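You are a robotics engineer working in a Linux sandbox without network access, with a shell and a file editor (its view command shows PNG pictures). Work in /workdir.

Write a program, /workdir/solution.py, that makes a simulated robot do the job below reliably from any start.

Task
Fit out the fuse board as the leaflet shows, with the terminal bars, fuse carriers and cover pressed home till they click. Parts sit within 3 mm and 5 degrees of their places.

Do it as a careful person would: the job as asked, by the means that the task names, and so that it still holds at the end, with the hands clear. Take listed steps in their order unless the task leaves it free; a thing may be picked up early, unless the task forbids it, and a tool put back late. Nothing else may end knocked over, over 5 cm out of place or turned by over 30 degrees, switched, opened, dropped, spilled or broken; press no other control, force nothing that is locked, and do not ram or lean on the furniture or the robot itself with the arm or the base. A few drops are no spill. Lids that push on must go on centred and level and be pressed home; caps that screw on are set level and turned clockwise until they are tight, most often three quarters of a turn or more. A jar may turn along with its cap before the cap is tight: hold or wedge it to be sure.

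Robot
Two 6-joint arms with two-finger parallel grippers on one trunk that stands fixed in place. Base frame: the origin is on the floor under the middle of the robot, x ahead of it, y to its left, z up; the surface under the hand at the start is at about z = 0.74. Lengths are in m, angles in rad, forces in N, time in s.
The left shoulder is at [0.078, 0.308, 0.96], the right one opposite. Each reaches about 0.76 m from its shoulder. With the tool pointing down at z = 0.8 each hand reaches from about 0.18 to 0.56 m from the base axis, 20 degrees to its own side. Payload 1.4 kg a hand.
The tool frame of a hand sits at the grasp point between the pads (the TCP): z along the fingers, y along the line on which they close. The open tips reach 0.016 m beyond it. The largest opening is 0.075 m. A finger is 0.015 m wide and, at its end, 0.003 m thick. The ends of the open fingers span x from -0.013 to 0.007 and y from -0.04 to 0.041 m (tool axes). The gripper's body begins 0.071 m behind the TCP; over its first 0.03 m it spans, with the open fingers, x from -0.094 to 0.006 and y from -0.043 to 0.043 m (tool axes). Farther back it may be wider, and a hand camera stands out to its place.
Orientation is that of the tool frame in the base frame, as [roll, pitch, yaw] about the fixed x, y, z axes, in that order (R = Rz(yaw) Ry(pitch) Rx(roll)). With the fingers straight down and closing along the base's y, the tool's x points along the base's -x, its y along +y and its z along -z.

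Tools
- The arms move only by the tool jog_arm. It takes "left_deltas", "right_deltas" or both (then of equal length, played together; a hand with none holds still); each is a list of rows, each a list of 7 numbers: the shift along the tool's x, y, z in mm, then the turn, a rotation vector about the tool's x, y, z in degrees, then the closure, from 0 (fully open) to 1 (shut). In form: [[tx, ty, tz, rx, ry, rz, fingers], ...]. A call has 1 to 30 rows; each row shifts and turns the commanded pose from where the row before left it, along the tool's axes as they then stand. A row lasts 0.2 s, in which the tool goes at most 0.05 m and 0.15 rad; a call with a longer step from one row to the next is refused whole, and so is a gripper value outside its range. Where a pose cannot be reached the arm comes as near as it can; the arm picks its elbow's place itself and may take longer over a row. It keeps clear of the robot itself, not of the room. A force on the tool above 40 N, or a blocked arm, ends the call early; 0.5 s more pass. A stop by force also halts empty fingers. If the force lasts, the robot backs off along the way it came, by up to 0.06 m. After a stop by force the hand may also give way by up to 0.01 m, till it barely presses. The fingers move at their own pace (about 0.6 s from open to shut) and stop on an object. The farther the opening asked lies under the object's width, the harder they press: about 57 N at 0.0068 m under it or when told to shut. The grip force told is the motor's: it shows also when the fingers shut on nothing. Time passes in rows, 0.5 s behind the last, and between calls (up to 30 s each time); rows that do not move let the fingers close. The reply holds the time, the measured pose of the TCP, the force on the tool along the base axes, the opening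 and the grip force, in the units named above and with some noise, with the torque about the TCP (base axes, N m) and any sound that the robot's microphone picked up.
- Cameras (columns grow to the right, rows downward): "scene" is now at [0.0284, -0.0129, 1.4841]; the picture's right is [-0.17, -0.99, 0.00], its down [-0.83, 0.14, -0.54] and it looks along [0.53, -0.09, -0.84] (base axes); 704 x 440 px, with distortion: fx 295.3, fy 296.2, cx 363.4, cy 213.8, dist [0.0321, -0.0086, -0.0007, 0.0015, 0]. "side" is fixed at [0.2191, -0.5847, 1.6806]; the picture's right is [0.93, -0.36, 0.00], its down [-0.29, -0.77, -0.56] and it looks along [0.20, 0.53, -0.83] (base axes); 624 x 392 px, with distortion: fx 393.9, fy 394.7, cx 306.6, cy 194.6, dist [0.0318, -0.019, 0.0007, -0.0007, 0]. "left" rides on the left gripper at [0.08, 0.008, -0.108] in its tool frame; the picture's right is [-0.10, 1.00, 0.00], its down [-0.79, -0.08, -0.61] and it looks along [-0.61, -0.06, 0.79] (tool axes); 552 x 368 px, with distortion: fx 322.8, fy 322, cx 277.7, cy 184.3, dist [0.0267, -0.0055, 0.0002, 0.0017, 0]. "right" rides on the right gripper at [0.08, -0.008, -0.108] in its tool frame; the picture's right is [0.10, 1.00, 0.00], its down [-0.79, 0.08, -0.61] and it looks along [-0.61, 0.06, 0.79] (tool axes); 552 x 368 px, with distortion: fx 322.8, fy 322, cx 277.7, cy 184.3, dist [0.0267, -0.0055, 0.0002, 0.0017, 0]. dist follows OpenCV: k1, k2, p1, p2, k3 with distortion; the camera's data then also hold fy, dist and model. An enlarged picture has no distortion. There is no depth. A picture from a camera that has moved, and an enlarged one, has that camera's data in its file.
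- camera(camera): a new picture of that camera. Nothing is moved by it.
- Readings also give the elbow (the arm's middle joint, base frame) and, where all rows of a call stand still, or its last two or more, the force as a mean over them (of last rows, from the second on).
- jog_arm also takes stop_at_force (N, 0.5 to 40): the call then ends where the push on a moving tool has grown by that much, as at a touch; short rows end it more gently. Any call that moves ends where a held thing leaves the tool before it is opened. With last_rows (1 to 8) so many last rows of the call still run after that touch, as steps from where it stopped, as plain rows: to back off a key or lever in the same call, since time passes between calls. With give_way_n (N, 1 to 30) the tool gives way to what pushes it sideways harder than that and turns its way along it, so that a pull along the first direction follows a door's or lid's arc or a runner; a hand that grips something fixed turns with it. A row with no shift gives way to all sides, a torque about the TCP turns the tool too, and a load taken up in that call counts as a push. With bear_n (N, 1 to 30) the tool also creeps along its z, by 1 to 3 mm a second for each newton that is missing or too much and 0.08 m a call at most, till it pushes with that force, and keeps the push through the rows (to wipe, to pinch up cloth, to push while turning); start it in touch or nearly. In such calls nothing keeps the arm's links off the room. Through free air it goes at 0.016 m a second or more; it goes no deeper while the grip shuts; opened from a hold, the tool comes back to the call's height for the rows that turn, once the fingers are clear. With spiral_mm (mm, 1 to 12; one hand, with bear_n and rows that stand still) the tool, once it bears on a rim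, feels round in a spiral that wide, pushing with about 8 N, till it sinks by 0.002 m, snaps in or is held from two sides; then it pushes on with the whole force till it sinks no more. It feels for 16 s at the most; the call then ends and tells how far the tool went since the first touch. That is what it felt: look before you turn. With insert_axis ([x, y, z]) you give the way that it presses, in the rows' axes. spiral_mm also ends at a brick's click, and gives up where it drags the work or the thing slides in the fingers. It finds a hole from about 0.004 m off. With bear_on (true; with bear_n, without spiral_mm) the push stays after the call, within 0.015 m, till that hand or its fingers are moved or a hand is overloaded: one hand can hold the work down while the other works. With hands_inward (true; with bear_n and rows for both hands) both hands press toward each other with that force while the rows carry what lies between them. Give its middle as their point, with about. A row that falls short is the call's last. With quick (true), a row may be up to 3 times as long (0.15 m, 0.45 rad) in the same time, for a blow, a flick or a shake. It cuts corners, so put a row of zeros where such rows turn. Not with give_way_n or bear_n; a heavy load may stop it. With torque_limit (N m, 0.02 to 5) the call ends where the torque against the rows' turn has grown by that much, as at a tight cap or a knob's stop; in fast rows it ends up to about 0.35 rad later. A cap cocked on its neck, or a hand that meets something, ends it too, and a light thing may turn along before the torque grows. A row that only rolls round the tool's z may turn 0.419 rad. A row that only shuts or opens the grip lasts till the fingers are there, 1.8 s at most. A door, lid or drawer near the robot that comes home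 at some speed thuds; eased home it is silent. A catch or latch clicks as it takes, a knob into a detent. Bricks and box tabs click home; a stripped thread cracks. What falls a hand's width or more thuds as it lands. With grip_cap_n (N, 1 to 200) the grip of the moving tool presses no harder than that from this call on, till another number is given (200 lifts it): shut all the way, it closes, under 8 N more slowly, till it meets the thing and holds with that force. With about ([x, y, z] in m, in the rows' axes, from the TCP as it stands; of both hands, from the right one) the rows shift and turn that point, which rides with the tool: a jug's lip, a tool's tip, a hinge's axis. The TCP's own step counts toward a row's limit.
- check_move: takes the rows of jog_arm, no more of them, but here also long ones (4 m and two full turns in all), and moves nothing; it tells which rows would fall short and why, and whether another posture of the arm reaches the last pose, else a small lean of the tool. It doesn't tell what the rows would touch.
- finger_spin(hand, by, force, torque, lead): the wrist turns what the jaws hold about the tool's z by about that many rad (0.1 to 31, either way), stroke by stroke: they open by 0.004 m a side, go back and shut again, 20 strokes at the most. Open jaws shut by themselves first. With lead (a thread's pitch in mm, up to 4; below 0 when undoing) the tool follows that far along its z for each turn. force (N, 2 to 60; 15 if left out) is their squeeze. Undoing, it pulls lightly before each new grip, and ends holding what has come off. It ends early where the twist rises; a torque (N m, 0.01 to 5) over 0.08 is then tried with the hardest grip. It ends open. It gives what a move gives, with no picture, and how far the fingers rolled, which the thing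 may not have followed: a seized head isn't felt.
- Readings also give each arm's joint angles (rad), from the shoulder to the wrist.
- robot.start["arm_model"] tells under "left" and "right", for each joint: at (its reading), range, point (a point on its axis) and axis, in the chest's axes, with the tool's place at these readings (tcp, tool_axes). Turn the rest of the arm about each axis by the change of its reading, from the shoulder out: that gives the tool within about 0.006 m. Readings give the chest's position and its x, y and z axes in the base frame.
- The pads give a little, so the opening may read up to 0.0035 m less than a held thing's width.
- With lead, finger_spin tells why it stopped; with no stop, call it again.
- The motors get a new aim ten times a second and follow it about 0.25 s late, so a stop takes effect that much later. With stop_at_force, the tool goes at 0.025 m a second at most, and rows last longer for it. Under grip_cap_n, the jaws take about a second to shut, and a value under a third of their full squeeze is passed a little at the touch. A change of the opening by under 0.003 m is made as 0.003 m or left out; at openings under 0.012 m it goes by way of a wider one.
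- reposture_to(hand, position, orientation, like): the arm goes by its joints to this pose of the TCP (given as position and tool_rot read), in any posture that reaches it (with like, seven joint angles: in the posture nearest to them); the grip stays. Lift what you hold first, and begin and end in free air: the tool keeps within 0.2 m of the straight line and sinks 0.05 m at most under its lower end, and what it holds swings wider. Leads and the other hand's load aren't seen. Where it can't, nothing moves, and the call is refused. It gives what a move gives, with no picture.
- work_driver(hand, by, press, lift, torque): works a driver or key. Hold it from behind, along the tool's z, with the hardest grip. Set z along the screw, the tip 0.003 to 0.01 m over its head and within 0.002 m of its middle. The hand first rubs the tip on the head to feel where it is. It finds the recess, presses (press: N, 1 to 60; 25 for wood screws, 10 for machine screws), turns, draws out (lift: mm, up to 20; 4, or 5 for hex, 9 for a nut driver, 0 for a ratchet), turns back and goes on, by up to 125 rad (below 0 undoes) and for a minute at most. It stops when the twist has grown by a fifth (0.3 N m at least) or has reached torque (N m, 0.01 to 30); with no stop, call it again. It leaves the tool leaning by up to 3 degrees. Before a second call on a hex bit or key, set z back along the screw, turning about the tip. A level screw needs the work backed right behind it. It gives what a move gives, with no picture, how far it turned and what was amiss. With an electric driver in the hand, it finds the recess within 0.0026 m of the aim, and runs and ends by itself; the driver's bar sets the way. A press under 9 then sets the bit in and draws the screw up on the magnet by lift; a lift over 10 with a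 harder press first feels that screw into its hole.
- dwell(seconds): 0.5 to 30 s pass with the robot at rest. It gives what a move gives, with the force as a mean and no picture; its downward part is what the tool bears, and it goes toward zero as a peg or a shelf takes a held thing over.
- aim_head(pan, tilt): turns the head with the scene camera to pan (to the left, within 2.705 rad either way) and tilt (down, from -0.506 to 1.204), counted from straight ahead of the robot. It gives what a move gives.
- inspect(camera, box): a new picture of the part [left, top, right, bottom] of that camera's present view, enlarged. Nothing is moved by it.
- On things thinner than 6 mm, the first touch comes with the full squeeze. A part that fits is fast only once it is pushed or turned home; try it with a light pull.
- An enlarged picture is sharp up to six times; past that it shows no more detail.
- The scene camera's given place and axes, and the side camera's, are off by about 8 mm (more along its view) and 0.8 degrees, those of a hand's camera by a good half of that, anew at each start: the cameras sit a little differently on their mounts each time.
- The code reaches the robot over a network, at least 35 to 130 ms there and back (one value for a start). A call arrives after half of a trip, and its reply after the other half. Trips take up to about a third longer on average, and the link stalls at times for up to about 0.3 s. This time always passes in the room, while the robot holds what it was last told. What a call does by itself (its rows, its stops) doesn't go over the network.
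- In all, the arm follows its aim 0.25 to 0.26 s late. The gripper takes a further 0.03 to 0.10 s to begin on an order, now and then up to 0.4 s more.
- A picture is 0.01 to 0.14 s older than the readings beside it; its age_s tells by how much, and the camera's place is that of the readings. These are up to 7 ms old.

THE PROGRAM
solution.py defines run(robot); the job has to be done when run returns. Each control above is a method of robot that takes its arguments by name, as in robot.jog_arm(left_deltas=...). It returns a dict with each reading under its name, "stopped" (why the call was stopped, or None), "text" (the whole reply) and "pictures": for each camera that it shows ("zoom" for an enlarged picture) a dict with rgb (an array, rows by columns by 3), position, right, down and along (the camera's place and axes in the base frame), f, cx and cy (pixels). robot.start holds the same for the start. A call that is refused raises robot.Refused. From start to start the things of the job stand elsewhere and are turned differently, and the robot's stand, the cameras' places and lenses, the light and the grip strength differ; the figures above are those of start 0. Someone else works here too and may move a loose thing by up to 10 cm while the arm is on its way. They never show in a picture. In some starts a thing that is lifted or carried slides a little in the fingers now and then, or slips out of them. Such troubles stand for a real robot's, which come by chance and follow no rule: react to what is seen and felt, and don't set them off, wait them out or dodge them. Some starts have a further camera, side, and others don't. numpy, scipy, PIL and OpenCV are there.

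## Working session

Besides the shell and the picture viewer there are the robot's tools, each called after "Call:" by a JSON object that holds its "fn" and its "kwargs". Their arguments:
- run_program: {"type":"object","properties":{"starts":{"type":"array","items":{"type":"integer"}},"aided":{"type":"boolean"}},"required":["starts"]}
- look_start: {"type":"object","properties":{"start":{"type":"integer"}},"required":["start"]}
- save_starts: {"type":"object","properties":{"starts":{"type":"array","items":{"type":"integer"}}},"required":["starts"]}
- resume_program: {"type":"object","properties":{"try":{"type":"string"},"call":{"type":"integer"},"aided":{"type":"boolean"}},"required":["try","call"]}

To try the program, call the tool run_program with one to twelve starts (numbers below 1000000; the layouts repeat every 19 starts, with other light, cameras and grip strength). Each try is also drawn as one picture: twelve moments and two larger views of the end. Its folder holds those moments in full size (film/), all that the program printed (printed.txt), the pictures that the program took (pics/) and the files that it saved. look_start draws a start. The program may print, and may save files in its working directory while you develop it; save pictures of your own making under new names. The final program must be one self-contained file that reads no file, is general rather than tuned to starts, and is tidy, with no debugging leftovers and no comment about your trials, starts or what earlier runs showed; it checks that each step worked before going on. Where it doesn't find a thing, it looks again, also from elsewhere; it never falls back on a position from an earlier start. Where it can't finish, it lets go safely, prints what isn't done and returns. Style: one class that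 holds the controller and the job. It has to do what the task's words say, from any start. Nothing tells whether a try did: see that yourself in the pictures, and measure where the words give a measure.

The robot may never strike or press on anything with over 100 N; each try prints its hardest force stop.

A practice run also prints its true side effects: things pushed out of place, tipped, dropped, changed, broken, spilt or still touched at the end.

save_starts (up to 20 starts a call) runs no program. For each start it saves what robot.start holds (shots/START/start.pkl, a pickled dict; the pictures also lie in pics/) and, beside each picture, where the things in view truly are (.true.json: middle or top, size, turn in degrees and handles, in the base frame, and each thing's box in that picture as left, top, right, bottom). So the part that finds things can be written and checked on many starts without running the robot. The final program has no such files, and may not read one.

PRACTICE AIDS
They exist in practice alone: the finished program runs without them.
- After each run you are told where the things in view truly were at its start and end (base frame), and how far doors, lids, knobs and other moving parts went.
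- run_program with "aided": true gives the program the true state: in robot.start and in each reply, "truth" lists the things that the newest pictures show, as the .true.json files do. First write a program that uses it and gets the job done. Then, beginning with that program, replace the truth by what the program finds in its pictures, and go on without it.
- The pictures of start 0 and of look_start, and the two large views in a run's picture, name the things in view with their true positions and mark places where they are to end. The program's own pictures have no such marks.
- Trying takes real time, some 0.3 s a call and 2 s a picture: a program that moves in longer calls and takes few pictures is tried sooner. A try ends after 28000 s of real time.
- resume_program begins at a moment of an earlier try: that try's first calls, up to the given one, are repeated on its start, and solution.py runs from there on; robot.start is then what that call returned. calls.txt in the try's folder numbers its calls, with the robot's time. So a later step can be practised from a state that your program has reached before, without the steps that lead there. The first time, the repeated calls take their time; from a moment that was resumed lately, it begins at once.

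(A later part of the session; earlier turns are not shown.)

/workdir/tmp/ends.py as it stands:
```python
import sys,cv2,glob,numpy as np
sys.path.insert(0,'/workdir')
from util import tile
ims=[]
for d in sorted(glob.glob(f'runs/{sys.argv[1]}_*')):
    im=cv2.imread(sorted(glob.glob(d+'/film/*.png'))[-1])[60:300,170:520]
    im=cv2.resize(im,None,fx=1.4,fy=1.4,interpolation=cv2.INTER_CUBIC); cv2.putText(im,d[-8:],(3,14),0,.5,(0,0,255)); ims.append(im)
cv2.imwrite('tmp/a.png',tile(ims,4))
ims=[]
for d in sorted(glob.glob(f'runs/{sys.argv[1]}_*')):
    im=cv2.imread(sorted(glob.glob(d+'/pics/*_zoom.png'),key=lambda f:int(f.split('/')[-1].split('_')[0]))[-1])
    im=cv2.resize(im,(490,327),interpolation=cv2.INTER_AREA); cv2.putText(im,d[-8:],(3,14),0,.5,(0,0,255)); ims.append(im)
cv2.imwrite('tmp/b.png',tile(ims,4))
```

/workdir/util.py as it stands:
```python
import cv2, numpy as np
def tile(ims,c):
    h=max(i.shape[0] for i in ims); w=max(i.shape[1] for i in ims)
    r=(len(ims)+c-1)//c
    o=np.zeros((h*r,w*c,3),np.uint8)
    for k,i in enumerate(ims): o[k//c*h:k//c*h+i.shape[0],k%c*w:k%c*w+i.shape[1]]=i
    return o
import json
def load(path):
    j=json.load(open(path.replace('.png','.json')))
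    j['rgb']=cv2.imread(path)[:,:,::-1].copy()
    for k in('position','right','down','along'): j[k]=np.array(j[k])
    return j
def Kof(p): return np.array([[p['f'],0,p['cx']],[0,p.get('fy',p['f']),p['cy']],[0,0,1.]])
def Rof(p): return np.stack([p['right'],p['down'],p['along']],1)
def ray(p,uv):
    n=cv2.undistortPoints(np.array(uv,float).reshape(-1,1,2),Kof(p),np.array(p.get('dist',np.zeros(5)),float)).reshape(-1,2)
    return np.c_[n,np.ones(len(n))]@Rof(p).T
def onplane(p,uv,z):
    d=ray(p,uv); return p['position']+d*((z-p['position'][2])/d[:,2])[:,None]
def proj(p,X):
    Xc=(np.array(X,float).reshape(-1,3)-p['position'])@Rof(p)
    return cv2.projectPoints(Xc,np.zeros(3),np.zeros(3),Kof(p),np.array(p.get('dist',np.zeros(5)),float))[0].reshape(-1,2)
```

Call:
{"fn": "run_program", "kwargs": {"starts": [179,180,181,182,183,184,185,186,187,188,189,190]}}

```text
start 179: the program ran to its end; ended at 1540 s after 710 calls; force stops 0; side effects: none; picture: runs/062_start179/film.png
truly, at the start (base frame, m): green fuse shield middle [0.393, 0.3, 0.747], turned -81.0 degrees; red fuse shield middle [0.553, 0.339, 0.747], turned -87.0 degrees; white fuse shield middle [0.408, 0.395, 0.747], turned -75.0 degrees; blue fuse shield middle [0.403, 0.117, 0.747], turned -92.0 degrees; red fuse shield middle [0.479, 0.255, 0.747], turned -76.0 degrees; yellow fuse shield middle [0.48, 0.38, 0.747], turned -94.0 degrees; white fuse shield middle [0.541, 0.427, 0.747], turned -105.0 degrees; blue fuse shield middle [0.553, 0.235, 0.747], turned -103.0 degrees; green fuse carrier middle [0.488, -0.386, 0.767], turned -85.0 degrees; red fuse carrier middle [0.476, -0.231, 0.767], turned -85.0 degrees; white fuse carrier middle [0.56, -0.276, 0.767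], turned -85.0 degrees; blue fuse carrier middle [0.484, -0.334, 0.767], turned -85.0 degrees; red fuse carrier middle [0.568, -0.38, 0.767], turned -85.0 degrees; yellow fuse carrier middle [0.555, -0.224, 0.767], turned -85.0 degrees; white fuse carrier middle [0.48, -0.282, 0.767], turned -85.0 degrees; blue fuse carrier middle [0.564, -0.328, 0.767], turned -85.0 degrees
truly, at the end (base frame, m): green fuse shield middle [0.528, 0.128, 0.788], turned -90.0 degrees; red fuse shield middle [0.528, 0.016, 0.788], turned -90.0 degrees; white fuse shield middle [0.528, 0.072, 0.788], turned -90.0 degrees; blue fuse shield middle [0.528, 0.044, 0.788], turned -90.0 degrees; red fuse shield middle [0.528, 0.1, 0.788], turned -90.0 degrees; yellow fuse shield middle [0.528, -0.012, 0.788], turned -90.0 degrees; white fuse shield middle [0.528, -0.04, 0.788], turned -90.0 degrees; blue fuse shield middle [0.528, -0.068, 0.788], turned -90.0 degrees; green fuse carrier middle [0.528, 0.129, 0.796], turned -90.0 degrees; red fuse carrier middle [0.528, 0.101, 0.796], turned -90.0 degrees; white fuse carrier middle [0.528, 0.073, 0.796], turned -90.0 degrees; blue fuse carrier middle [0.528, 0.045, 0.796], turned -90.0 degrees; red fuse carrier middle [0.528, 0.017, 0.797], turned -90.0 degrees; yellow fuse carrier middle [0.528, -0.011, 0.796], turned -90.0 degrees; white fuse carrier middle [0.528, -0.039, 0.796], turned -90.0 degrees; blue fuse carrier middle [0.528, -0.067, 0.796], turned -90.0 degrees
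terminal bar 1: the terminal bar 1 is not home
green shield of way 1: the green shield is not where it was
The fuse board is fitted out.

start 180: the program ran to its end; ended at 1317 s after 634 calls; force stops 0; side effects: none; picture: runs/062_start180/film.png
truly, at the start (base frame, m): green fuse shield middle [0.437, 0.285, 0.747], turned -84.0 degrees; red fuse shield middle [0.592, 0.341, 0.747], turned -78.0 degrees; white fuse shield middle [0.405, 0.413, 0.747], turned -85.0 degrees; blue fuse shield middle [0.407, 0.146, 0.747], turned -99.0 degrees; red fuse shield middle [0.469, 0.234, 0.747], turned -77.0 degrees; yellow fuse shield middle [0.463, 0.34, 0.747], turned -76.0 degrees; white fuse shield middle [0.519, 0.441, 0.747], turned -78.0 degrees; blue fuse shield middle [0.573, 0.229, 0.747], turned -104.0 degrees; green fuse carrier middle [0.398, -0.415, 0.767], turned -103.0 degrees; red fuse carrier middle [0.433, -0.263, 0.767], turned -103.0 degrees; white fuse carrier middle [0.499, -0.332, 0.767], turned -103.0 degrees; blue fuse carrier middle [0.41, -0.365, 0.767], turned -103.0 degrees; red fuse carrier middle [0.476, -0.433, 0.767], turned -103.0 degrees; yellow fuse carrier middle [0.511, -0.281, 0.767], turned -103.0 degrees; white fuse carrier middle [0.421, -0.314, 0.767], turned -103.0 degrees; blue fuse carrier middle [0.488, -0.382, 0.767], turned -103.0 degrees
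truly, at the end (base frame, m): green fuse shield middle [0.528, 0.128, 0.788], turned -90.0 degrees; red fuse shield middle [0.528, 0.016, 0.788], turned -90.0 degrees; white fuse shield middle [0.528, 0.072, 0.788], turned -90.0 degrees; blue fuse shield middle [0.528, 0.044, 0.788], turned -90.0 degrees; red fuse shield middle [0.528, 0.1, 0.788], turned -90.0 degrees; yellow fuse shield middle [0.528, -0.012, 0.788], turned -90.0 degrees; white fuse shield middle [0.528, -0.04, 0.788], turned -90.0 degrees; blue fuse shield middle [0.528, -0.068, 0.788], turned -90.0 degrees; green fuse carrier middle [0.528, 0.129, 0.796], turned -90.0 degrees; red fuse carrier middle [0.528, 0.101, 0.796], turned -91.0 degrees; white fuse carrier middle [0.528, 0.073, 0.797], turned -90.0 degrees; blue fuse carrier middle [0.528, 0.045, 0.796], turned -90.0 degrees; red fuse carrier middle [0.528, 0.017, 0.796], turned -90.0 degrees; yellow fuse carrier middle [0.528, -0.011, 0.797], turned -90.0 degrees; white fuse carrier middle [0.528, -0.039, 0.796], turned -90.0 degrees; blue fuse carrier middle [0.528, -0.067, 0.796], turned -90.0 degrees
The fuse board is fitted out.

start 181: the program ran to its end; ended at 1411 s after 692 calls; force stops 0; side effects: none; picture: runs/062_start181/film.png
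truly, at the start (base frame, m): green fuse shield middle [0.416, 0.286, 0.747], turned -72.0 degrees; red fuse shield middle [0.589, 0.334, 0.747], turned -90.0 degrees; white fuse shield middle [0.428, 0.402, 0.747], turned -89.0 degrees; blue fuse shield middle [0.334, 0.128, 0.747], turned -61.0 degrees; red fuse shield middle [0.489, 0.275, 0.747], turned -113.0 degrees; yellow fuse shield middle [0.576, 0.278, 0.747], turned -92.0 degrees; white fuse shield middle [0.582, 0.419, 0.747], turned -114.0 degrees; blue fuse shield middle [0.664, 0.19, 0.747], turned -121.0 degrees; green fuse carrier middle [0.346, -0.343, 0.767], turned -122.0 degrees; red fuse carrier middle [0.428, -0.21, 0.767], turned -122.0 degrees; white fuse carrier middle [0.469, -0.297, 0.767], turned -122.0 degrees; blue fuse carrier middle [0.374, -0.299, 0.767], turned -122.0 degrees; red fuse carrier middle [0.414, -0.385, 0.767], turned -122.0 degrees; yellow fuse carrier middle [0.496, -0.252, 0.767], turned -122.0 degrees; white fuse carrier middle [0.401, -0.255, 0.767], turned -122.0 degrees; blue fuse carrier middle [0.442, -0.341, 0.767], turned -122.0 degrees
truly, at the end (base frame, m): green fuse shield middle [0.528, 0.128, 0.788], turned -90.0 degrees; red fuse shield middle [0.528, 0.016, 0.788], turned -90.0 degrees; white fuse shield middle [0.528, 0.072, 0.788], turned -90.0 degrees; blue fuse shield middle [0.528, 0.044, 0.788], turned -90.0 degrees; red fuse shield middle [0.528, 0.1, 0.788], turned -90.0 degrees; yellow fuse shield middle [0.528, -0.012, 0.788], turned -90.0 degrees; white fuse shield middle [0.528, -0.04, 0.788], turned -90.0 degrees; blue fuse shield middle [0.528, -0.068, 0.788], turned -89.0 degrees; green fuse carrier middle [0.528, 0.129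, 0.797], turned -90.0 degrees; red fuse carrier middle [0.528, 0.099, 0.796], turned -90.0 degrees; white fuse carrier middle [0.528, -0.039, 0.796], turned -91.0 degrees; blue fuse carrier middle [0.528, -0.068, 0.796], turned -90.0 degrees; red fuse carrier middle [0.528, 0.017, 0.796], turned -90.0 degrees; yellow fuse carrier middle [0.528, -0.011, 0.796], turned -90.0 degrees; white fuse carrier middle [0.528, 0.072, 0.796], turned -90.0 degrees; blue fuse carrier middle [0.528, 0.045, 0.796], turned -90.0 degrees
The fuse board is fitted out.

start 182: the program ran to its end; ended at 1294 s after 627 calls; force stops 0; side effects: none; picture: runs/062_start182/film.png
truly, at the start (base frame, m): green fuse shield middle [0.395, 0.228, 0.747], turned -70.0 degrees; red fuse shield middle [0.565, 0.344, 0.747], turned -92.0 degrees; white fuse shield middle [0.381, 0.398, 0.747], turned -102.0 degrees; blue fuse shield middle [0.466, 0.237, 0.747], turned -94.0 degrees; red fuse shield middle [0.549, 0.296, 0.747], turned -106.0 degrees; yellow fuse shield middle [0.415, 0.296, 0.747], turned -89.0 degrees; white fuse shield middle [0.512, 0.433, 0.747], turned -111.0 degrees; blue fuse shield middle [0.546, 0.235, 0.747], turned -83.0 degrees; green fuse carrier middle [0.377, -0.398, 0.767], turned -76.0 degrees; red fuse carrier middle [0.34, -0.247, 0.767], turned -76.0 degrees; white fuse carrier middle [0.43, -0.278, 0.767], turned -76.0 degrees; blue fuse carrier middle [0.365, -0.348, 0.767], turned -76.0 degrees; red fuse carrier middle [0.455, -0.379, 0.767], turned -76.0 degrees; yellow fuse carrier middle [0.418, -0.228, 0.767], turned -76.0 degrees; white fuse carrier middle [0.352, -0.297, 0.767], turned -76.0 degrees; blue fuse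 carrier middle [0.443, -0.329, 0.767], turned -76.0 degrees
truly, at the end (base frame, m): green fuse shield middle [0.528, 0.128, 0.788], turned -90.0 degrees; red fuse shield middle [0.528, 0.016, 0.788], turned -90.0 degrees; white fuse shield middle [0.528, -0.04, 0.788], turned -90.0 degrees; blue fuse shield middle [0.528, -0.068, 0.788], turned -90.0 degrees; red fuse shield middle [0.528, 0.1, 0.788], turned -90.0 degrees; yellow fuse shield middle [0.528, -0.012, 0.788], turned -90.0 degrees; white fuse shield middle [0.528, 0.072, 0.788], turned -90.0 degrees; blue fuse shield middle [0.528, 0.044, 0.788], turned -90.0 degrees; green fuse carrier middle [0.528, 0.129, 0.796], turned -90.0 degrees; red fuse carrier middle [0.528, 0.017, 0.796], turned -91.0 degrees; white fuse carrier middle [0.528, -0.039, 0.796], turned -90.0 degrees; blue fuse carrier middle [0.528, -0.067, 0.796], turned -90.0 degrees; red fuse carrier middle [0.528, 0.101, 0.796], turned -91.0 degrees; yellow fuse carrier middle [0.528, -0.011, 0.797], turned -90.0 degrees; white fuse carrier middle [0.528, 0.073, 0.796], turned -91.0 degrees; blue fuse carrier middle [0.528, 0.045, 0.796], turned -91.0 degrees
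The fuse board is fitted out.

start 183: the program ran to its end; ended at 1366 s after 654 calls; force stops 0; side effects: none; picture: runs/062_start183/film.png
truly, at the start (base frame, m): green fuse shield middle [0.374, 0.182, 0.747], turned -119.0 degrees; red fuse shield middle [0.636, 0.235, 0.747], turned -126.0 degrees; white fuse shield middle [0.377, 0.415, 0.747], turned -113.0 degrees; blue fuse shield middle [0.49, 0.277, 0.747], turned -94.0 degrees; red fuse shield middle [0.638, 0.317, 0.747], turned -120.0 degrees; yellow fuse shield middle [0.372, 0.351, 0.747], turned -116.0 degrees; white fuse shield middle [0.59, 0.416, 0.747], turned -89.0 degrees; blue fuse shield middle [0.518, 0.217, 0.747], turned -79.0 degrees; green fuse carrier middle [0.351, -0.374, 0.767], turned -104.0 degrees; red fuse carrier middle [0.387, -0.223, 0.767], turned -104.0 degrees; white fuse carrier middle [0.453, -0.292, 0.767], turned -104.0 degrees; blue fuse carrier middle [0.363, -0.324, 0.767], turned -104.0 degrees; red fuse carrier middle [0.428, -0.393, 0.767], turned -104.0 degrees; yellow fuse carrier middle [0.465, -0.242, 0.767], turned -104.0 degrees; white fuse carrier middle [0.375, -0.273, 0.767], turned -104.0 degrees; blue fuse carrier middle [0.441, -0.343, 0.767], turned -104.0 degrees
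truly, at the end (base frame, m): green fuse shield middle [0.528, 0.128, 0.788], turned -90.0 degrees; red fuse shield middle [0.528, 0.1, 0.788], turned -90.0 degrees; white fuse shield middle [0.528, 0.072, 0.788], turned -90.0 degrees; blue fuse shield middle [0.528, 0.044, 0.788], turned -90.0 degrees; red fuse shield middle [0.528, 0.016, 0.788], turned -90.0 degrees; yellow fuse shield middle [0.528, -0.012, 0.788], turned -90.0 degrees; white fuse shield middle [0.528, -0.04, 0.788], turned -90.0 degrees; blue fuse shield middle [0.528, -0.068, 0.788], turned -90.0 degrees; green fuse carrier middle [0.528, 0.129, 0.796], turned -90.0 degrees; red fuse carrier middle [0.528, 0.1, 0.797], turned -91.0 degrees; white fuse carrier middle [0.528, -0.039, 0.796], turned -91.0 degrees; blue fuse carrier middle [0.528, 0.045, 0.796], turned -90.0 degrees; red fuse carrier middle [0.528, 0.017, 0.796], turned -90.0 degrees; yellow fuse carrier middle [0.528, -0.011, 0.796], turned -90.0 degrees; white fuse carrier middle [0.528, 0.073, 0.797], turned -90.0 degrees; blue fuse carrier middle [0.528, -0.067, 0.796], turned -90.0 degrees
terminal bar 1: the brass bar is not where it was
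The fuse board is fitted out.

start 184: the program ran to its end; ended at 1485 s after 723 calls; force stops 0; side effects: none; picture: runs/062_start184/film.png
truly, at the start (base frame, m): green fuse shield middle [0.466, 0.294, 0.747], turned -74.0 degrees; red fuse shield middle [0.586, 0.337, 0.747], turned -88.0 degrees; white fuse shield middle [0.391, 0.362, 0.747], turned -106.0 degrees; blue fuse shield middle [0.392, 0.253, 0.747], turned -122.0 degrees; red fuse shield middle [0.465, 0.214, 0.747], turned -100.0 degrees; yellow fuse shield middle [0.485, 0.386, 0.747], turned -116.0 degrees; white fuse shield middle [0.587, 0.389, 0.747], turned -95.0 degrees; blue fuse shield middle [0.564, 0.22, 0.747], turned -89.0 degrees; green fuse carrier middle [0.372, -0.409, 0.767], turned -105.0 degrees; red fuse carrier middle [0.412, -0.258, 0.767], turned -105.0 degrees; white fuse carrier middle [0.476, -0.329, 0.767], turned -105.0 degrees; blue fuse carrier middle [0.386, -0.359, 0.767], turned -105.0 degrees; red fuse carrier middle [0.45, -0.429, 0.767], turned -105.0 degrees; yellow fuse carrier middle [0.489, -0.278, 0.767], turned -105.0 degrees; white fuse carrier middle [0.399, -0.309, 0.767], turned -105.0 degrees; blue fuse carrier middle [0.463, -0.379, 0.767], turned -105.0 degrees
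truly, at the end (base frame, m): green fuse shield middle [0.528, 0.128, 0.788], turned -90.0 degrees; red fuse shield middle [0.528, 0.016, 0.788], turned -90.0 degrees; white fuse shield middle [0.528, 0.072, 0.788], turned -90.0 degrees; blue fuse shield middle [0.528, 0.044, 0.788], turned -90.0 degrees; red fuse shield middle [0.528, 0.1, 0.788], turned -90.0 degrees; yellow fuse shield middle [0.528, -0.012, 0.788], turned -90.0 degrees; white fuse shield middle [0.528, -0.04, 0.788], turned -90.0 degrees; blue fuse shield middle [0.528, -0.068, 0.788], turned -90.0 degrees; green fuse carrier middle [0.528, 0.129, 0.797], turned -90.0 degrees; red fuse carrier middle [0.528, 0.101, 0.796], turned -90.0 degrees; white fuse carrier middle [0.528, 0.073, 0.796], turned -91.0 degrees; blue fuse carrier middle [0.528, 0.045, 0.796], turned -90.0 degrees; red fuse carrier middle [0.528, 0.017, 0.796], turned -90.0 degrees; yellow fuse carrier middle [0.528, -0.011, 0.796], turned -91.0 degrees; white fuse carrier middle [0.528, -0.04, 0.796], turned -91.0 degrees; blue fuse carrier middle [0.528, -0.067, 0.796], turned -91.0 degrees
The fuse board is fitted out.

start 185: the program ran to its end; ended at 1403 s after 662 calls; force stops 0; side effects: none; picture: runs/062_start185/film.png
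truly, at the start (base frame, m): green fuse shield middle [0.336, 0.272, 0.747], turned -98.0 degrees; red fuse shield middle [0.553, 0.347, 0.747], turned -84.0 degrees; white fuse shield middle [0.523, 0.445, 0.747], turned -96.0 degrees; blue fuse shield middle [0.459, 0.284, 0.747], turned -110.0 degrees; red fuse shield middle [0.491, 0.215, 0.747], turned -89.0 degrees; yellow fuse shield middle [0.462, 0.372, 0.747], turned -77.0 degrees; white fuse shield middle [0.61, 0.432, 0.747], turned -75.0 degrees; blue fuse shield middle [0.589, 0.224, 0.747], turned -114.0 degrees; green fuse carrier middle [0.515, -0.423, 0.767], turned -79.0 degrees; red fuse carrier middle [0.486, -0.27, 0.767], turned -79.0 degrees; white fuse carrier middle [0.574, -0.306, 0.767], turned -79.0 degrees; blue fuse carrier middle [0.505, -0.372, 0.767], turned -79.0 degrees; red fuse carrier middle [0.593, -0.408, 0.767], turned -79.0 degrees; yellow fuse carrier middle [0.564, -0.255, 0.767], turned -79.0 degrees; white fuse carrier middle [0.495, -0.321, 0.767], turned -79.0 degrees; blue fuse carrier middle [0.584, -0.357, 0.767], turned -79.0 degrees
truly, at the end (base frame, m): green fuse shield middle [0.528, 0.128, 0.788], turned -90.0 degrees; red fuse shield middle [0.528, 0.1, 0.788], turned -90.0 degrees; white fuse shield middle [0.528, 0.072, 0.788], turned -90.0 degrees; blue fuse shield middle [0.528, 0.044, 0.788], turned -90.0 degrees; red fuse shield middle [0.528, 0.016, 0.788], turned -90.0 degrees; yellow fuse shield middle [0.528, -0.012, 0.788], turned -90.0 degrees; white fuse shield middle [0.528, -0.04, 0.788], turned -90.0 degrees; blue fuse shield middle [0.528, -0.068, 0.788], turned -90.0 degrees; green fuse carrier middle [0.528, 0.129, 0.797],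 turned -90.0 degrees; red fuse carrier middle [0.528, 0.101, 0.796], turned -90.0 degrees; white fuse carrier middle [0.528, -0.039, 0.796], turned -90.0 degrees; blue fuse carrier middle [0.528, 0.045, 0.796], turned -90.0 degrees; red fuse carrier middle [0.528, 0.017, 0.797], turned -90.0 degrees; yellow fuse carrier middle [0.528, -0.011, 0.796], turned -90.0 degrees; white fuse carrier middle [0.528, 0.073, 0.796], turned -90.0 degrees; blue fuse carrier middle [0.528, -0.067, 0.796], turned -90.0 degrees
red carrier of way 2: the red carrier of way 2 is not home
The fuse board is fitted out.

start 186: the program ran to its end; ended at 1363 s after 652 calls; force stops 0; side effects: none; picture: runs/062_start186/film.png
truly, at the start (base frame, m): green fuse shield middle [0.382, 0.214, 0.747], turned -57.0 degrees; red fuse shield middle [0.558, 0.336, 0.747], turned -68.0 degrees; white fuse shield middle [0.47, 0.29, 0.747], turned -62.0 degrees; blue fuse shield middle [0.463, 0.224, 0.747], turned -97.0 degrees; red fuse shield middle [0.589, 0.283, 0.747], turned -75.0 degrees; yellow fuse shield middle [0.374, 0.329, 0.747], turned -116.0 degrees; white fuse shield middle [0.514, 0.42, 0.747], turned -113.0 degrees; blue fuse shield middle [0.556, 0.227, 0.747], turned -71.0 degrees; green fuse carrier middle [0.34, -0.331, 0.767], turned -118.0 degrees; red fuse carrier middle [0.413, -0.193, 0.767], turned -118.0 degrees; white fuse carrier middle [0.459, -0.277, 0.767], turned -118.0 degrees; blue fuse carrier middle [0.364, -0.285, 0.767], turned -118.0 degrees; red fuse carrier middle [0.41, -0.368, 0.767], turned -118.0 degrees; yellow fuse carrier middle [0.484, -0.231, 0.767], turned -118.0 degrees; white fuse carrier middle [0.389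, -0.239, 0.767], turned -118.0 degrees; blue fuse carrier middle [0.435, -0.322, 0.767], turned -118.0 degrees
truly, at the end (base frame, m): green fuse shield middle [0.528, 0.128, 0.788], turned -90.0 degrees; red fuse shield middle [0.528, 0.016, 0.788], turned -90.0 degrees; white fuse shield middle [0.528, 0.072, 0.788], turned -90.0 degrees; blue fuse shield middle [0.528, -0.068, 0.788], turned -90.0 degrees; red fuse shield middle [0.528, 0.1, 0.788], turned -91.0 degrees; yellow fuse shield middle [0.528, -0.012, 0.788], turned -90.0 degrees; white fuse shield middle [0.528, -0.04, 0.788], turned -90.0 degrees; blue fuse shield middle [0.528, 0.044, 0.788], turned -90.0 degrees; green fuse carrier middle [0.528, 0.129, 0.797], turned -90.0 degrees; red fuse carrier middle [0.528, 0.1, 0.796], turned -91.0 degrees; white fuse carrier middle [0.528, -0.039, 0.796], turned -90.0 degrees; blue fuse carrier middle [0.528, 0.045, 0.796], turned -90.0 degrees; red fuse carrier middle [0.528, 0.017, 0.796], turned -90.0 degrees; yellow fuse carrier middle [0.528, -0.011, 0.796], turned -90.0 degrees; white fuse carrier middle [0.528, 0.072, 0.797], turned -91.0 degrees; blue fuse carrier middle [0.528, -0.067, 0.796], turned -90.0 degrees
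red shield of way 2: the red shield is not where it was
The fuse board is fitted out.

start 187: the program ran to its end; ended at 1666 s after 795 calls; force stops 0; side effects: none; picture: runs/062_start187/film.png
truly, at the start (base frame, m): green fuse shield middle [0.396, 0.202, 0.747], turned -81.0 degrees; red fuse shield middle [0.588, 0.346, 0.747], turned -80.0 degrees; white fuse shield middle [0.399, 0.262, 0.747], turned -79.0 degrees; blue fuse shield middle [0.385, 0.151, 0.747], turned -74.0 degrees; red fuse shield middle [0.484, 0.208, 0.747], turned -85.0 degrees; yellow fuse shield middle [0.487, 0.278, 0.747], turned -73.0 degrees; white fuse shield middle [0.525, 0.409, 0.747], turned -112.0 degrees; blue fuse shield middle [0.576, 0.248, 0.747], turned -59.0 degrees; green fuse carrier middle [0.499, -0.428, 0.767], turned -68.0 degrees; red fuse carrier middle [0.442, -0.283, 0.767], turned -68.0 degrees; white fuse carrier middle [0.535, -0.302, 0.767], turned -68.0 degrees; blue fuse carrier middle [0.48, -0.38, 0.767], turned -68.0 degrees; red fuse carrier middle [0.574, -0.398, 0.767], turned -68.0 degrees; yellow fuse carrier middle [0.516, -0.253, 0.767], turned -68.0 degrees; white fuse carrier middle [0.461, -0.331, 0.767], turned -68.0 degrees; blue fuse carrier middle [0.555, -0.35, 0.767], turned -68.0 degrees
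truly, at the end (base frame, m): green fuse shield middle [0.528, 0.128, 0.788], turned -90.0 degrees; red fuse shield middle [0.528, 0.016, 0.788], turned -90.0 degrees; white fuse shield middle [0.528, -0.04, 0.788], turned -90.0 degrees; blue fuse shield middle [0.528, -0.068, 0.788], turned -90.0 degrees; red fuse shield middle [0.528, 0.1, 0.788], turned -90.0 degrees; yellow fuse shield middle [0.528, -0.012, 0.788], turned -90.0 degrees; white fuse shield middle [0.528, 0.072, 0.789], turned -90.0 degrees; blue fuse shield middle [0.528, 0.044, 0.788], turned -90.0 degrees; green fuse carrier middle [0.528, 0.129, 0.797], turned -90.0 degrees; red fuse carrier middle [0.528, 0.101, 0.796], turned -90.0 degrees; white fuse carrier middle [0.528, 0.073, 0.797], turned -90.0 degrees; blue fuse carrier middle [0.528, -0.067, 0.796], turned -91.0 degrees; red fuse carrier middle [0.528, 0.017, 0.796], turned -90.0 degrees; yellow fuse carrier middle [0.528, -0.011, 0.796], turned -90.0 degrees; white fuse carrier middle [0.528, -0.039, 0.796], turned -90.0 degrees; blue fuse carrier middle [0.528, 0.045, 0.796], turned -90.0 degrees
white carrier of way 3: the white carrier of way 3 is not home
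The fuse board is fitted out.

start 188: the program ran to its end; ended at 1368 s after 656 calls; force stops 0; side effects: none; picture: runs/062_start188/film.png
truly, at the start (base frame, m): green fuse shield middle [0.383, 0.224, 0.747], turned -62.0 degrees; red fuse shield middle [0.547, 0.34, 0.747], turned -92.0 degrees; white fuse shield middle [0.398, 0.381, 0.747], turned -71.0 degrees; blue fuse shield middle [0.375, 0.134, 0.747], turned -123.0 degrees; red fuse shield middle [0.687, 0.164, 0.747], turned -115.0 degrees; yellow fuse shield middle [0.474, 0.302, 0.747], turned -79.0 degrees; white fuse shield middle [0.554, 0.412, 0.747], turned -126.0 degrees; blue fuse shield middle [0.545, 0.249, 0.747], turned -78.0 degrees; green fuse carrier middle [0.504, -0.41, 0.767], turned -69.0 degrees; red fuse carrier middle [0.449, -0.264, 0.767], turned -69.0 degrees; white fuse carrier middle [0.542, -0.284, 0.767], turned -69.0 degrees; blue fuse carrier middle [0.486, -0.361, 0.767], turned -69.0 degrees; red fuse carrier middle [0.579, -0.382, 0.767], turned -69.0 degrees; yellow fuse carrier middle [0.524, -0.236, 0.767], turned -69.0 degrees; white fuse carrier middle [0.467, -0.313, 0.767], turned -69.0 degrees; blue fuse carrier middle [0.561, -0.333, 0.767], turned -69.0 degrees
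truly, at the end (base frame, m): green fuse shield middle [0.528, 0.128, 0.788], turned -90.0 degrees; red fuse shield middle [0.528, 0.1, 0.788], turned -90.0 degrees; white fuse shield middle [0.528, -0.04, 0.788], turned -90.0 degrees; blue fuse shield middle [0.528, 0.044, 0.788], turned -90.0 degrees; red fuse shield middle [0.528, 0.016, 0.788], turned -90.0 degrees; yellow fuse shield middle [0.528, -0.012, 0.788], turned -90.0 degrees; white fuse shield middle [0.528, 0.072, 0.788], turned -90.0 degrees; blue fuse shield middle [0.528, -0.068, 0.788], turned -90.0 degrees; green fuse carrier middle [0.528, 0.129, 0.796], turned -90.0 degrees; red fuse carrier middle [0.528, 0.101, 0.796], turned -90.0 degrees; white fuse carrier middle [0.528, 0.073, 0.796], turned -90.0 degrees; blue fuse carrier middle [0.528, 0.045, 0.796], turned -90.0 degrees; red fuse carrier middle [0.528, 0.017, 0.796], turned -90.0 degrees; yellow fuse carrier middle [0.528, -0.011, 0.796], turned -90.0 degrees; white fuse carrier middle [0.528, -0.039, 0.797], turned -90.0 degrees; blue fuse carrier middle [0.528, -0.067, 0.796], turned -90.0 degrees
blue shield of way 4: the blue shield is not where it was
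The fuse board is fitted out.

start 189: the program ran to its end; ended at 1354 s after 643 calls; force stops 0; side effects: none; picture: runs/062_start189/film.png
truly, at the start (base frame, m): green fuse shield middle [0.395, 0.204, 0.747], turned -76.0 degrees; red fuse shield middle [0.551, 0.335, 0.747], turned -84.0 degrees; white fuse shield middle [0.439, 0.407, 0.747], turned -110.0 degrees; blue fuse shield middle [0.458, 0.26, 0.747], turned -74.0 degrees; red fuse shield middle [0.538, 0.288, 0.747], turned -104.0 degrees; yellow fuse shield middle [0.46, 0.317, 0.747], turned -102.0 degrees; white fuse shield middle [0.539, 0.418, 0.747], turned -83.0 degrees; blue fuse shield middle [0.504, 0.214, 0.747], turned -86.0 degrees; green fuse carrier middle [0.46, -0.389, 0.767], turned -84.0 degrees; red fuse carrier middle [0.445, -0.234, 0.767], turned -84.0 degrees; white fuse carrier middle [0.53, -0.278, 0.767], turned -84.0 degrees; blue fuse carrier middle [0.455, -0.337, 0.767], turned -84.0 degrees; red fuse carrier middle [0.54, -0.381, 0.767], turned -84.0 degrees; yellow fuse carrier middle [0.525, -0.226, 0.767], turned -84.0 degrees; white fuse carrier middle [0.45, -0.285, 0.767], turned -84.0 degrees; blue fuse carrier middle [0.535, -0.329, 0.767], turned -84.0 degrees
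truly, at the end (base frame, m): green fuse shield middle [0.528, 0.128, 0.788], turned -90.0 degrees; red fuse shield middle [0.528, 0.016, 0.788], turned -90.0 degrees; white fuse shield middle [0.528, -0.04, 0.788], turned -90.0 degrees; blue fuse shield middle [0.528, -0.068, 0.788], turned -90.0 degrees; red fuse shield middle [0.528, 0.1, 0.788], turned -90.0 degrees; yellow fuse shield middle [0.528, -0.012, 0.788], turned -90.0 degrees; white fuse shield middle [0.528, 0.072, 0.788], turned -90.0 degrees; blue fuse shield middle [0.528, 0.044, 0.788], turned -90.0 degrees; green fuse carrier middle [0.528, 0.129, 0.797], turned -90.0 degrees; red fuse carrier middle [0.528, 0.101, 0.797], turned -90.0 degrees; white fuse carrier middle [0.528, 0.073, 0.797], turned -90.0 degrees; blue fuse carrier middle [0.528, 0.045, 0.796], turned -90.0 degrees; red fuse carrier middle [0.528, 0.017, 0.796], turned -90.0 degrees; yellow fuse carrier middle [0.528, -0.011, 0.796], turned -90.0 degrees; white fuse carrier middle [0.528, -0.039, 0.796], turned -90.0 degrees; blue fuse carrier middle [0.528, -0.067, 0.796], turned -91.0 degrees
The fuse board is fitted out.

start 190: the program ran to its end; ended at 1376 s after 650 calls; force stops 0; side effects: none; picture: runs/062_start190/film.png
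truly, at the start (base frame, m): green fuse shield middle [0.379, 0.273, 0.747], turned -100.0 degrees; red fuse shield middle [0.566, 0.333, 0.747], turned -104.0 degrees; white fuse shield middle [0.483, 0.4, 0.747], turned -65.0 degrees; blue fuse shield middle [0.379, 0.107, 0.747], turned -64.0 degrees; red fuse shield middle [0.527, 0.279, 0.747], turned -93.0 degrees; yellow fuse shield middle [0.382, 0.206, 0.747], turned -78.0 degrees; white fuse shield middle [0.483, 0.35, 0.747], turned -84.0 degrees; blue fuse shield middle [0.524, 0.22, 0.747], turned -96.0 degrees; green fuse carrier middle [0.429, -0.437, 0.767], turned -77.0 degrees; red fuse carrier middle [0.394, -0.285, 0.767], turned -77.0 degrees; white fuse carrier middle [0.484, -0.318, 0.767], turned -77.0 degrees; blue fuse carrier middle [0.418, -0.387, 0.767], turned -77.0 degrees; red fuse carrier middle [0.507, -0.419, 0.767], turned -77.0 degrees; yellow fuse carrier middle [0.472, -0.267, 0.767], turned -77.0 degrees; white fuse carrier middle [0.406, -0.336, 0.767], turned -77.0 degrees; blue fuse carrier middle [0.496, -0.369, 0.767], turned -77.0 degrees
truly, at the end (base frame, m): green fuse shield middle [0.528, 0.128, 0.788], turned -90.0 degrees; red fuse shield middle [0.528, 0.1, 0.788], turned -90.0 degrees; white fuse shield middle [0.528, -0.04, 0.788], turned -90.0 degrees; blue fuse shield middle [0.528, 0.044, 0.788], turned -90.0 degrees; red fuse shield middle [0.528, 0.016, 0.788], turned -90.0 degrees; yellow fuse shield middle [0.528, -0.012, 0.788], turned -90.0 degrees; white fuse shield middle [0.528, 0.072, 0.788], turned -90.0 degrees; blue fuse shield middle [0.528, -0.068, 0.788], turned -90.0 degrees; green fuse carrier middle [0.528, 0.129, 0.796], turned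 -90.0 degrees; red fuse carrier middle [0.528, 0.101, 0.796], turned -90.0 degrees; white fuse carrier middle [0.528, -0.039, 0.796], turned -90.0 degrees; blue fuse carrier middle [0.528, 0.045, 0.796], turned -90.0 degrees; red fuse carrier middle [0.528, 0.017, 0.796], turned -90.0 degrees; yellow fuse carrier middle [0.528, -0.011, 0.796], turned -90.0 degrees; white fuse carrier middle [0.528, 0.073, 0.796], turned -91.0 degrees; blue fuse carrier middle [0.528, -0.067, 0.796], turned -90.0 degrees
The fuse board is fitted out.
```

```bash
cd /workdir; python3 tmp/ends.py 062; cp tmp/a.png tmp/ends_062.png; python3 tmp/bars_end.py 062; cp tmp/a.png tmp/bars_062.png; cmp solution.py runs/062_start190/solution.py && cmp solution.py runs/059_start167/solution.py && echo "solution.py is the file of both batches"
```

```text
solution.py is the file of both batches
```

View /workdir/tmp/ends_062.png

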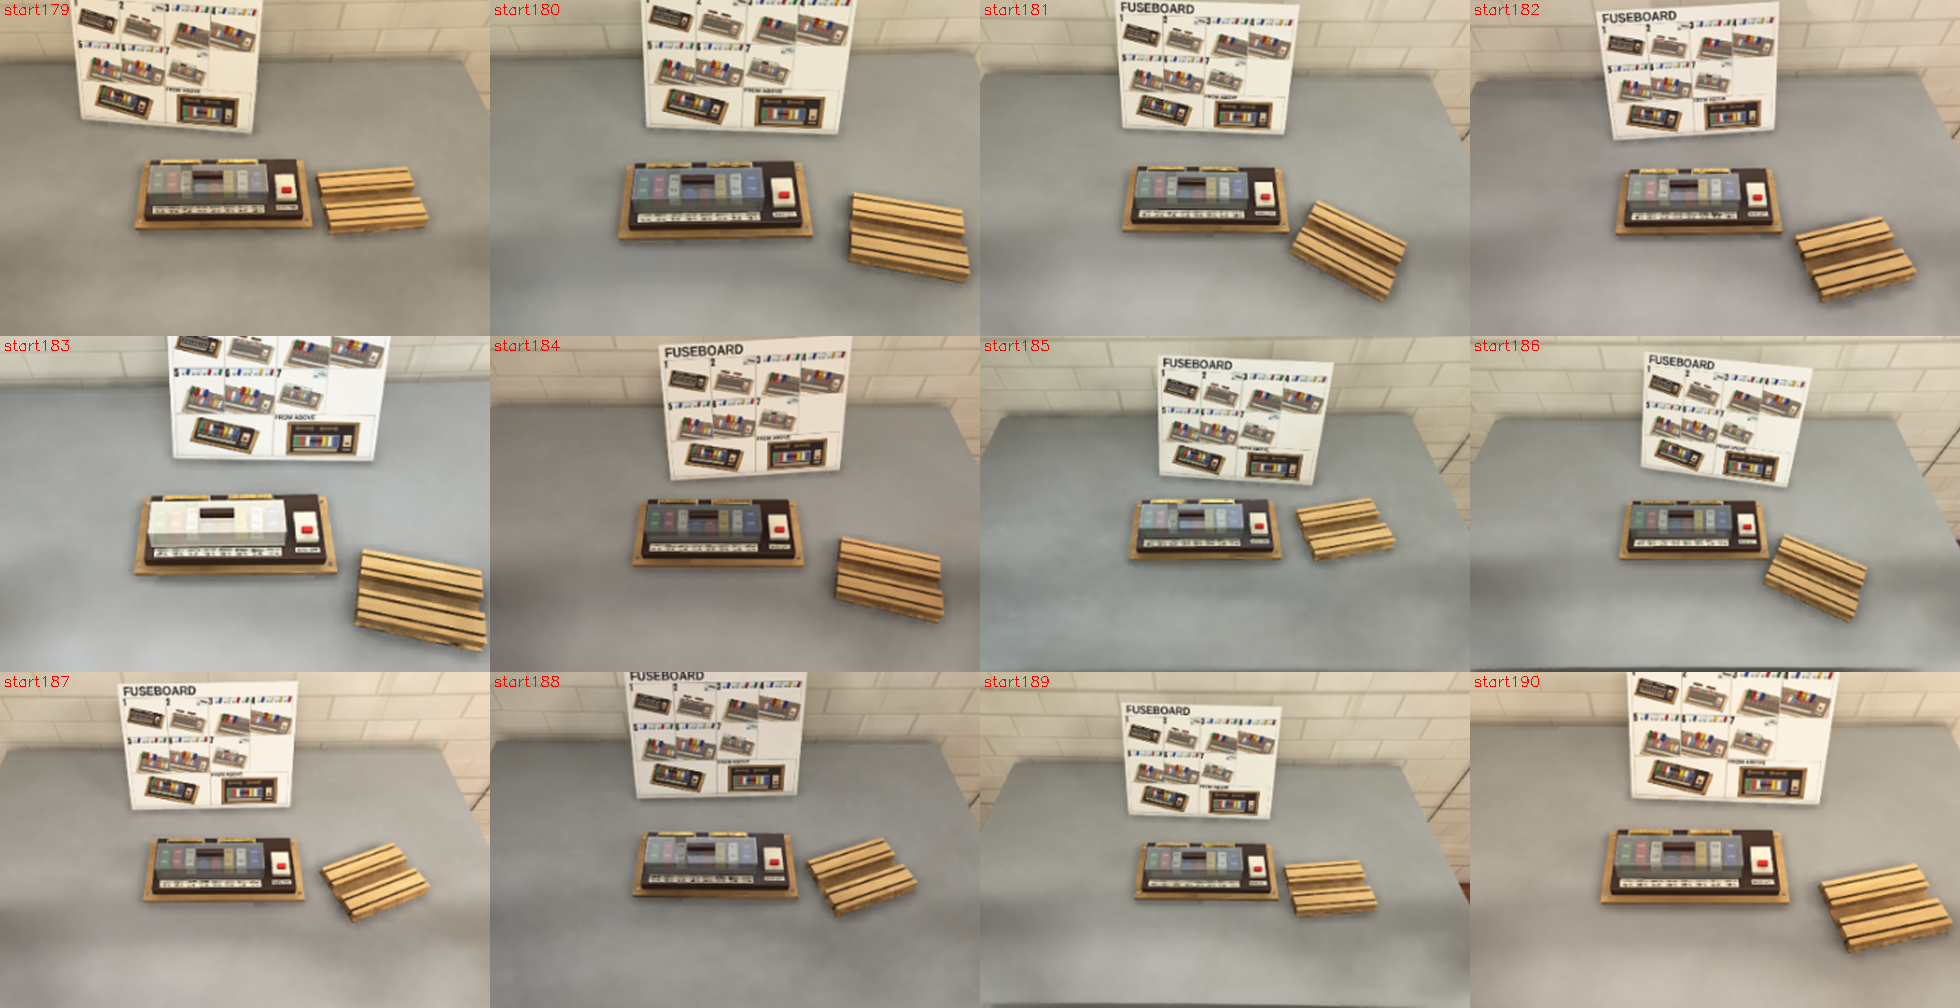

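View /workdir/tmp/bars_062.png

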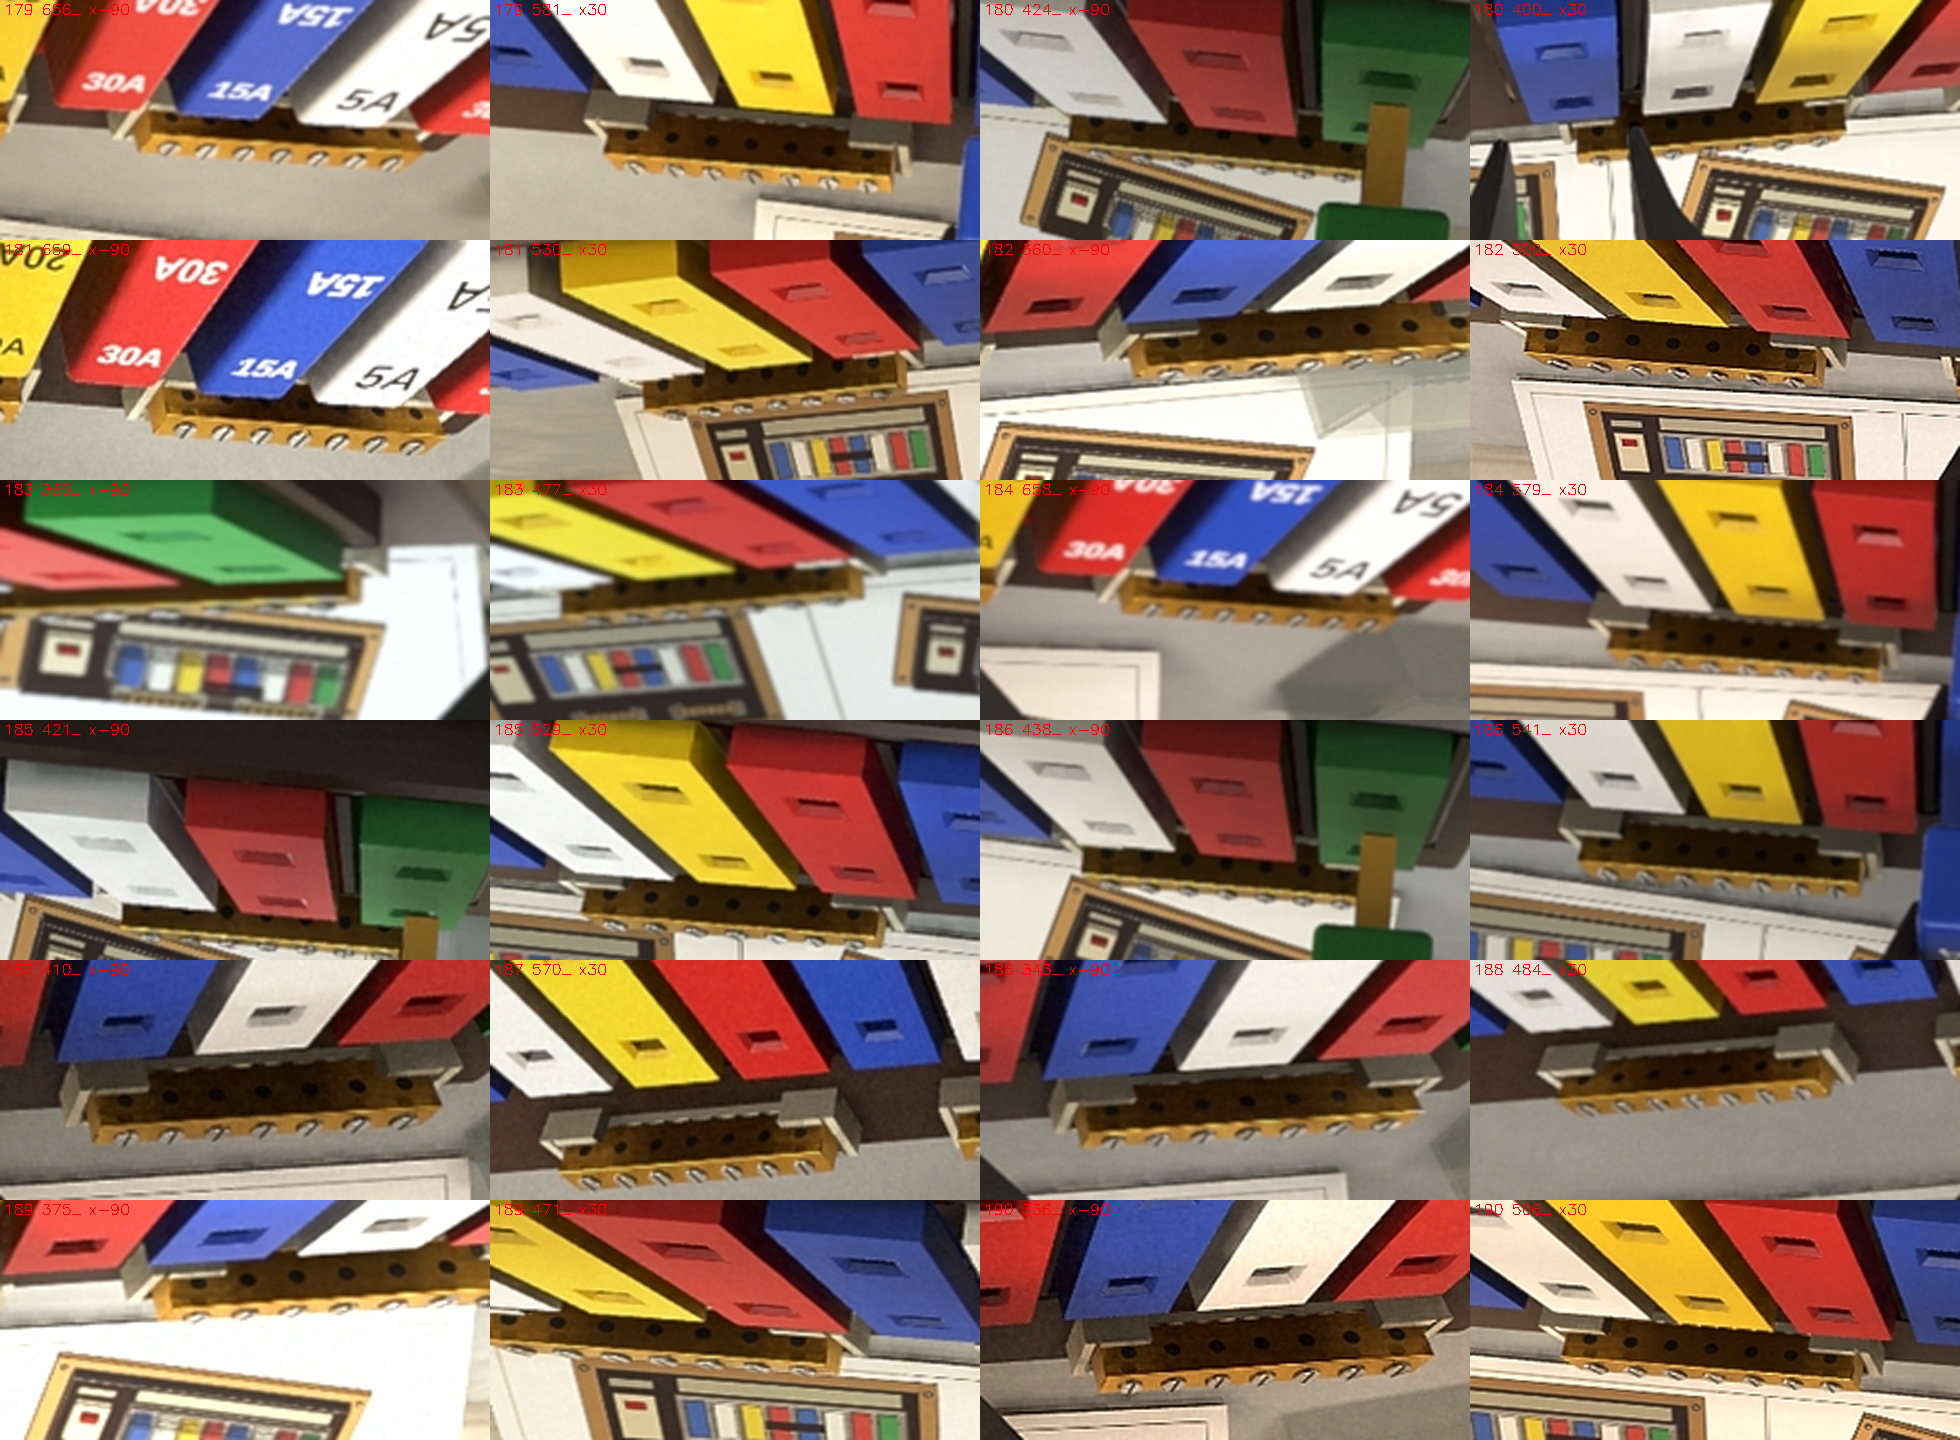

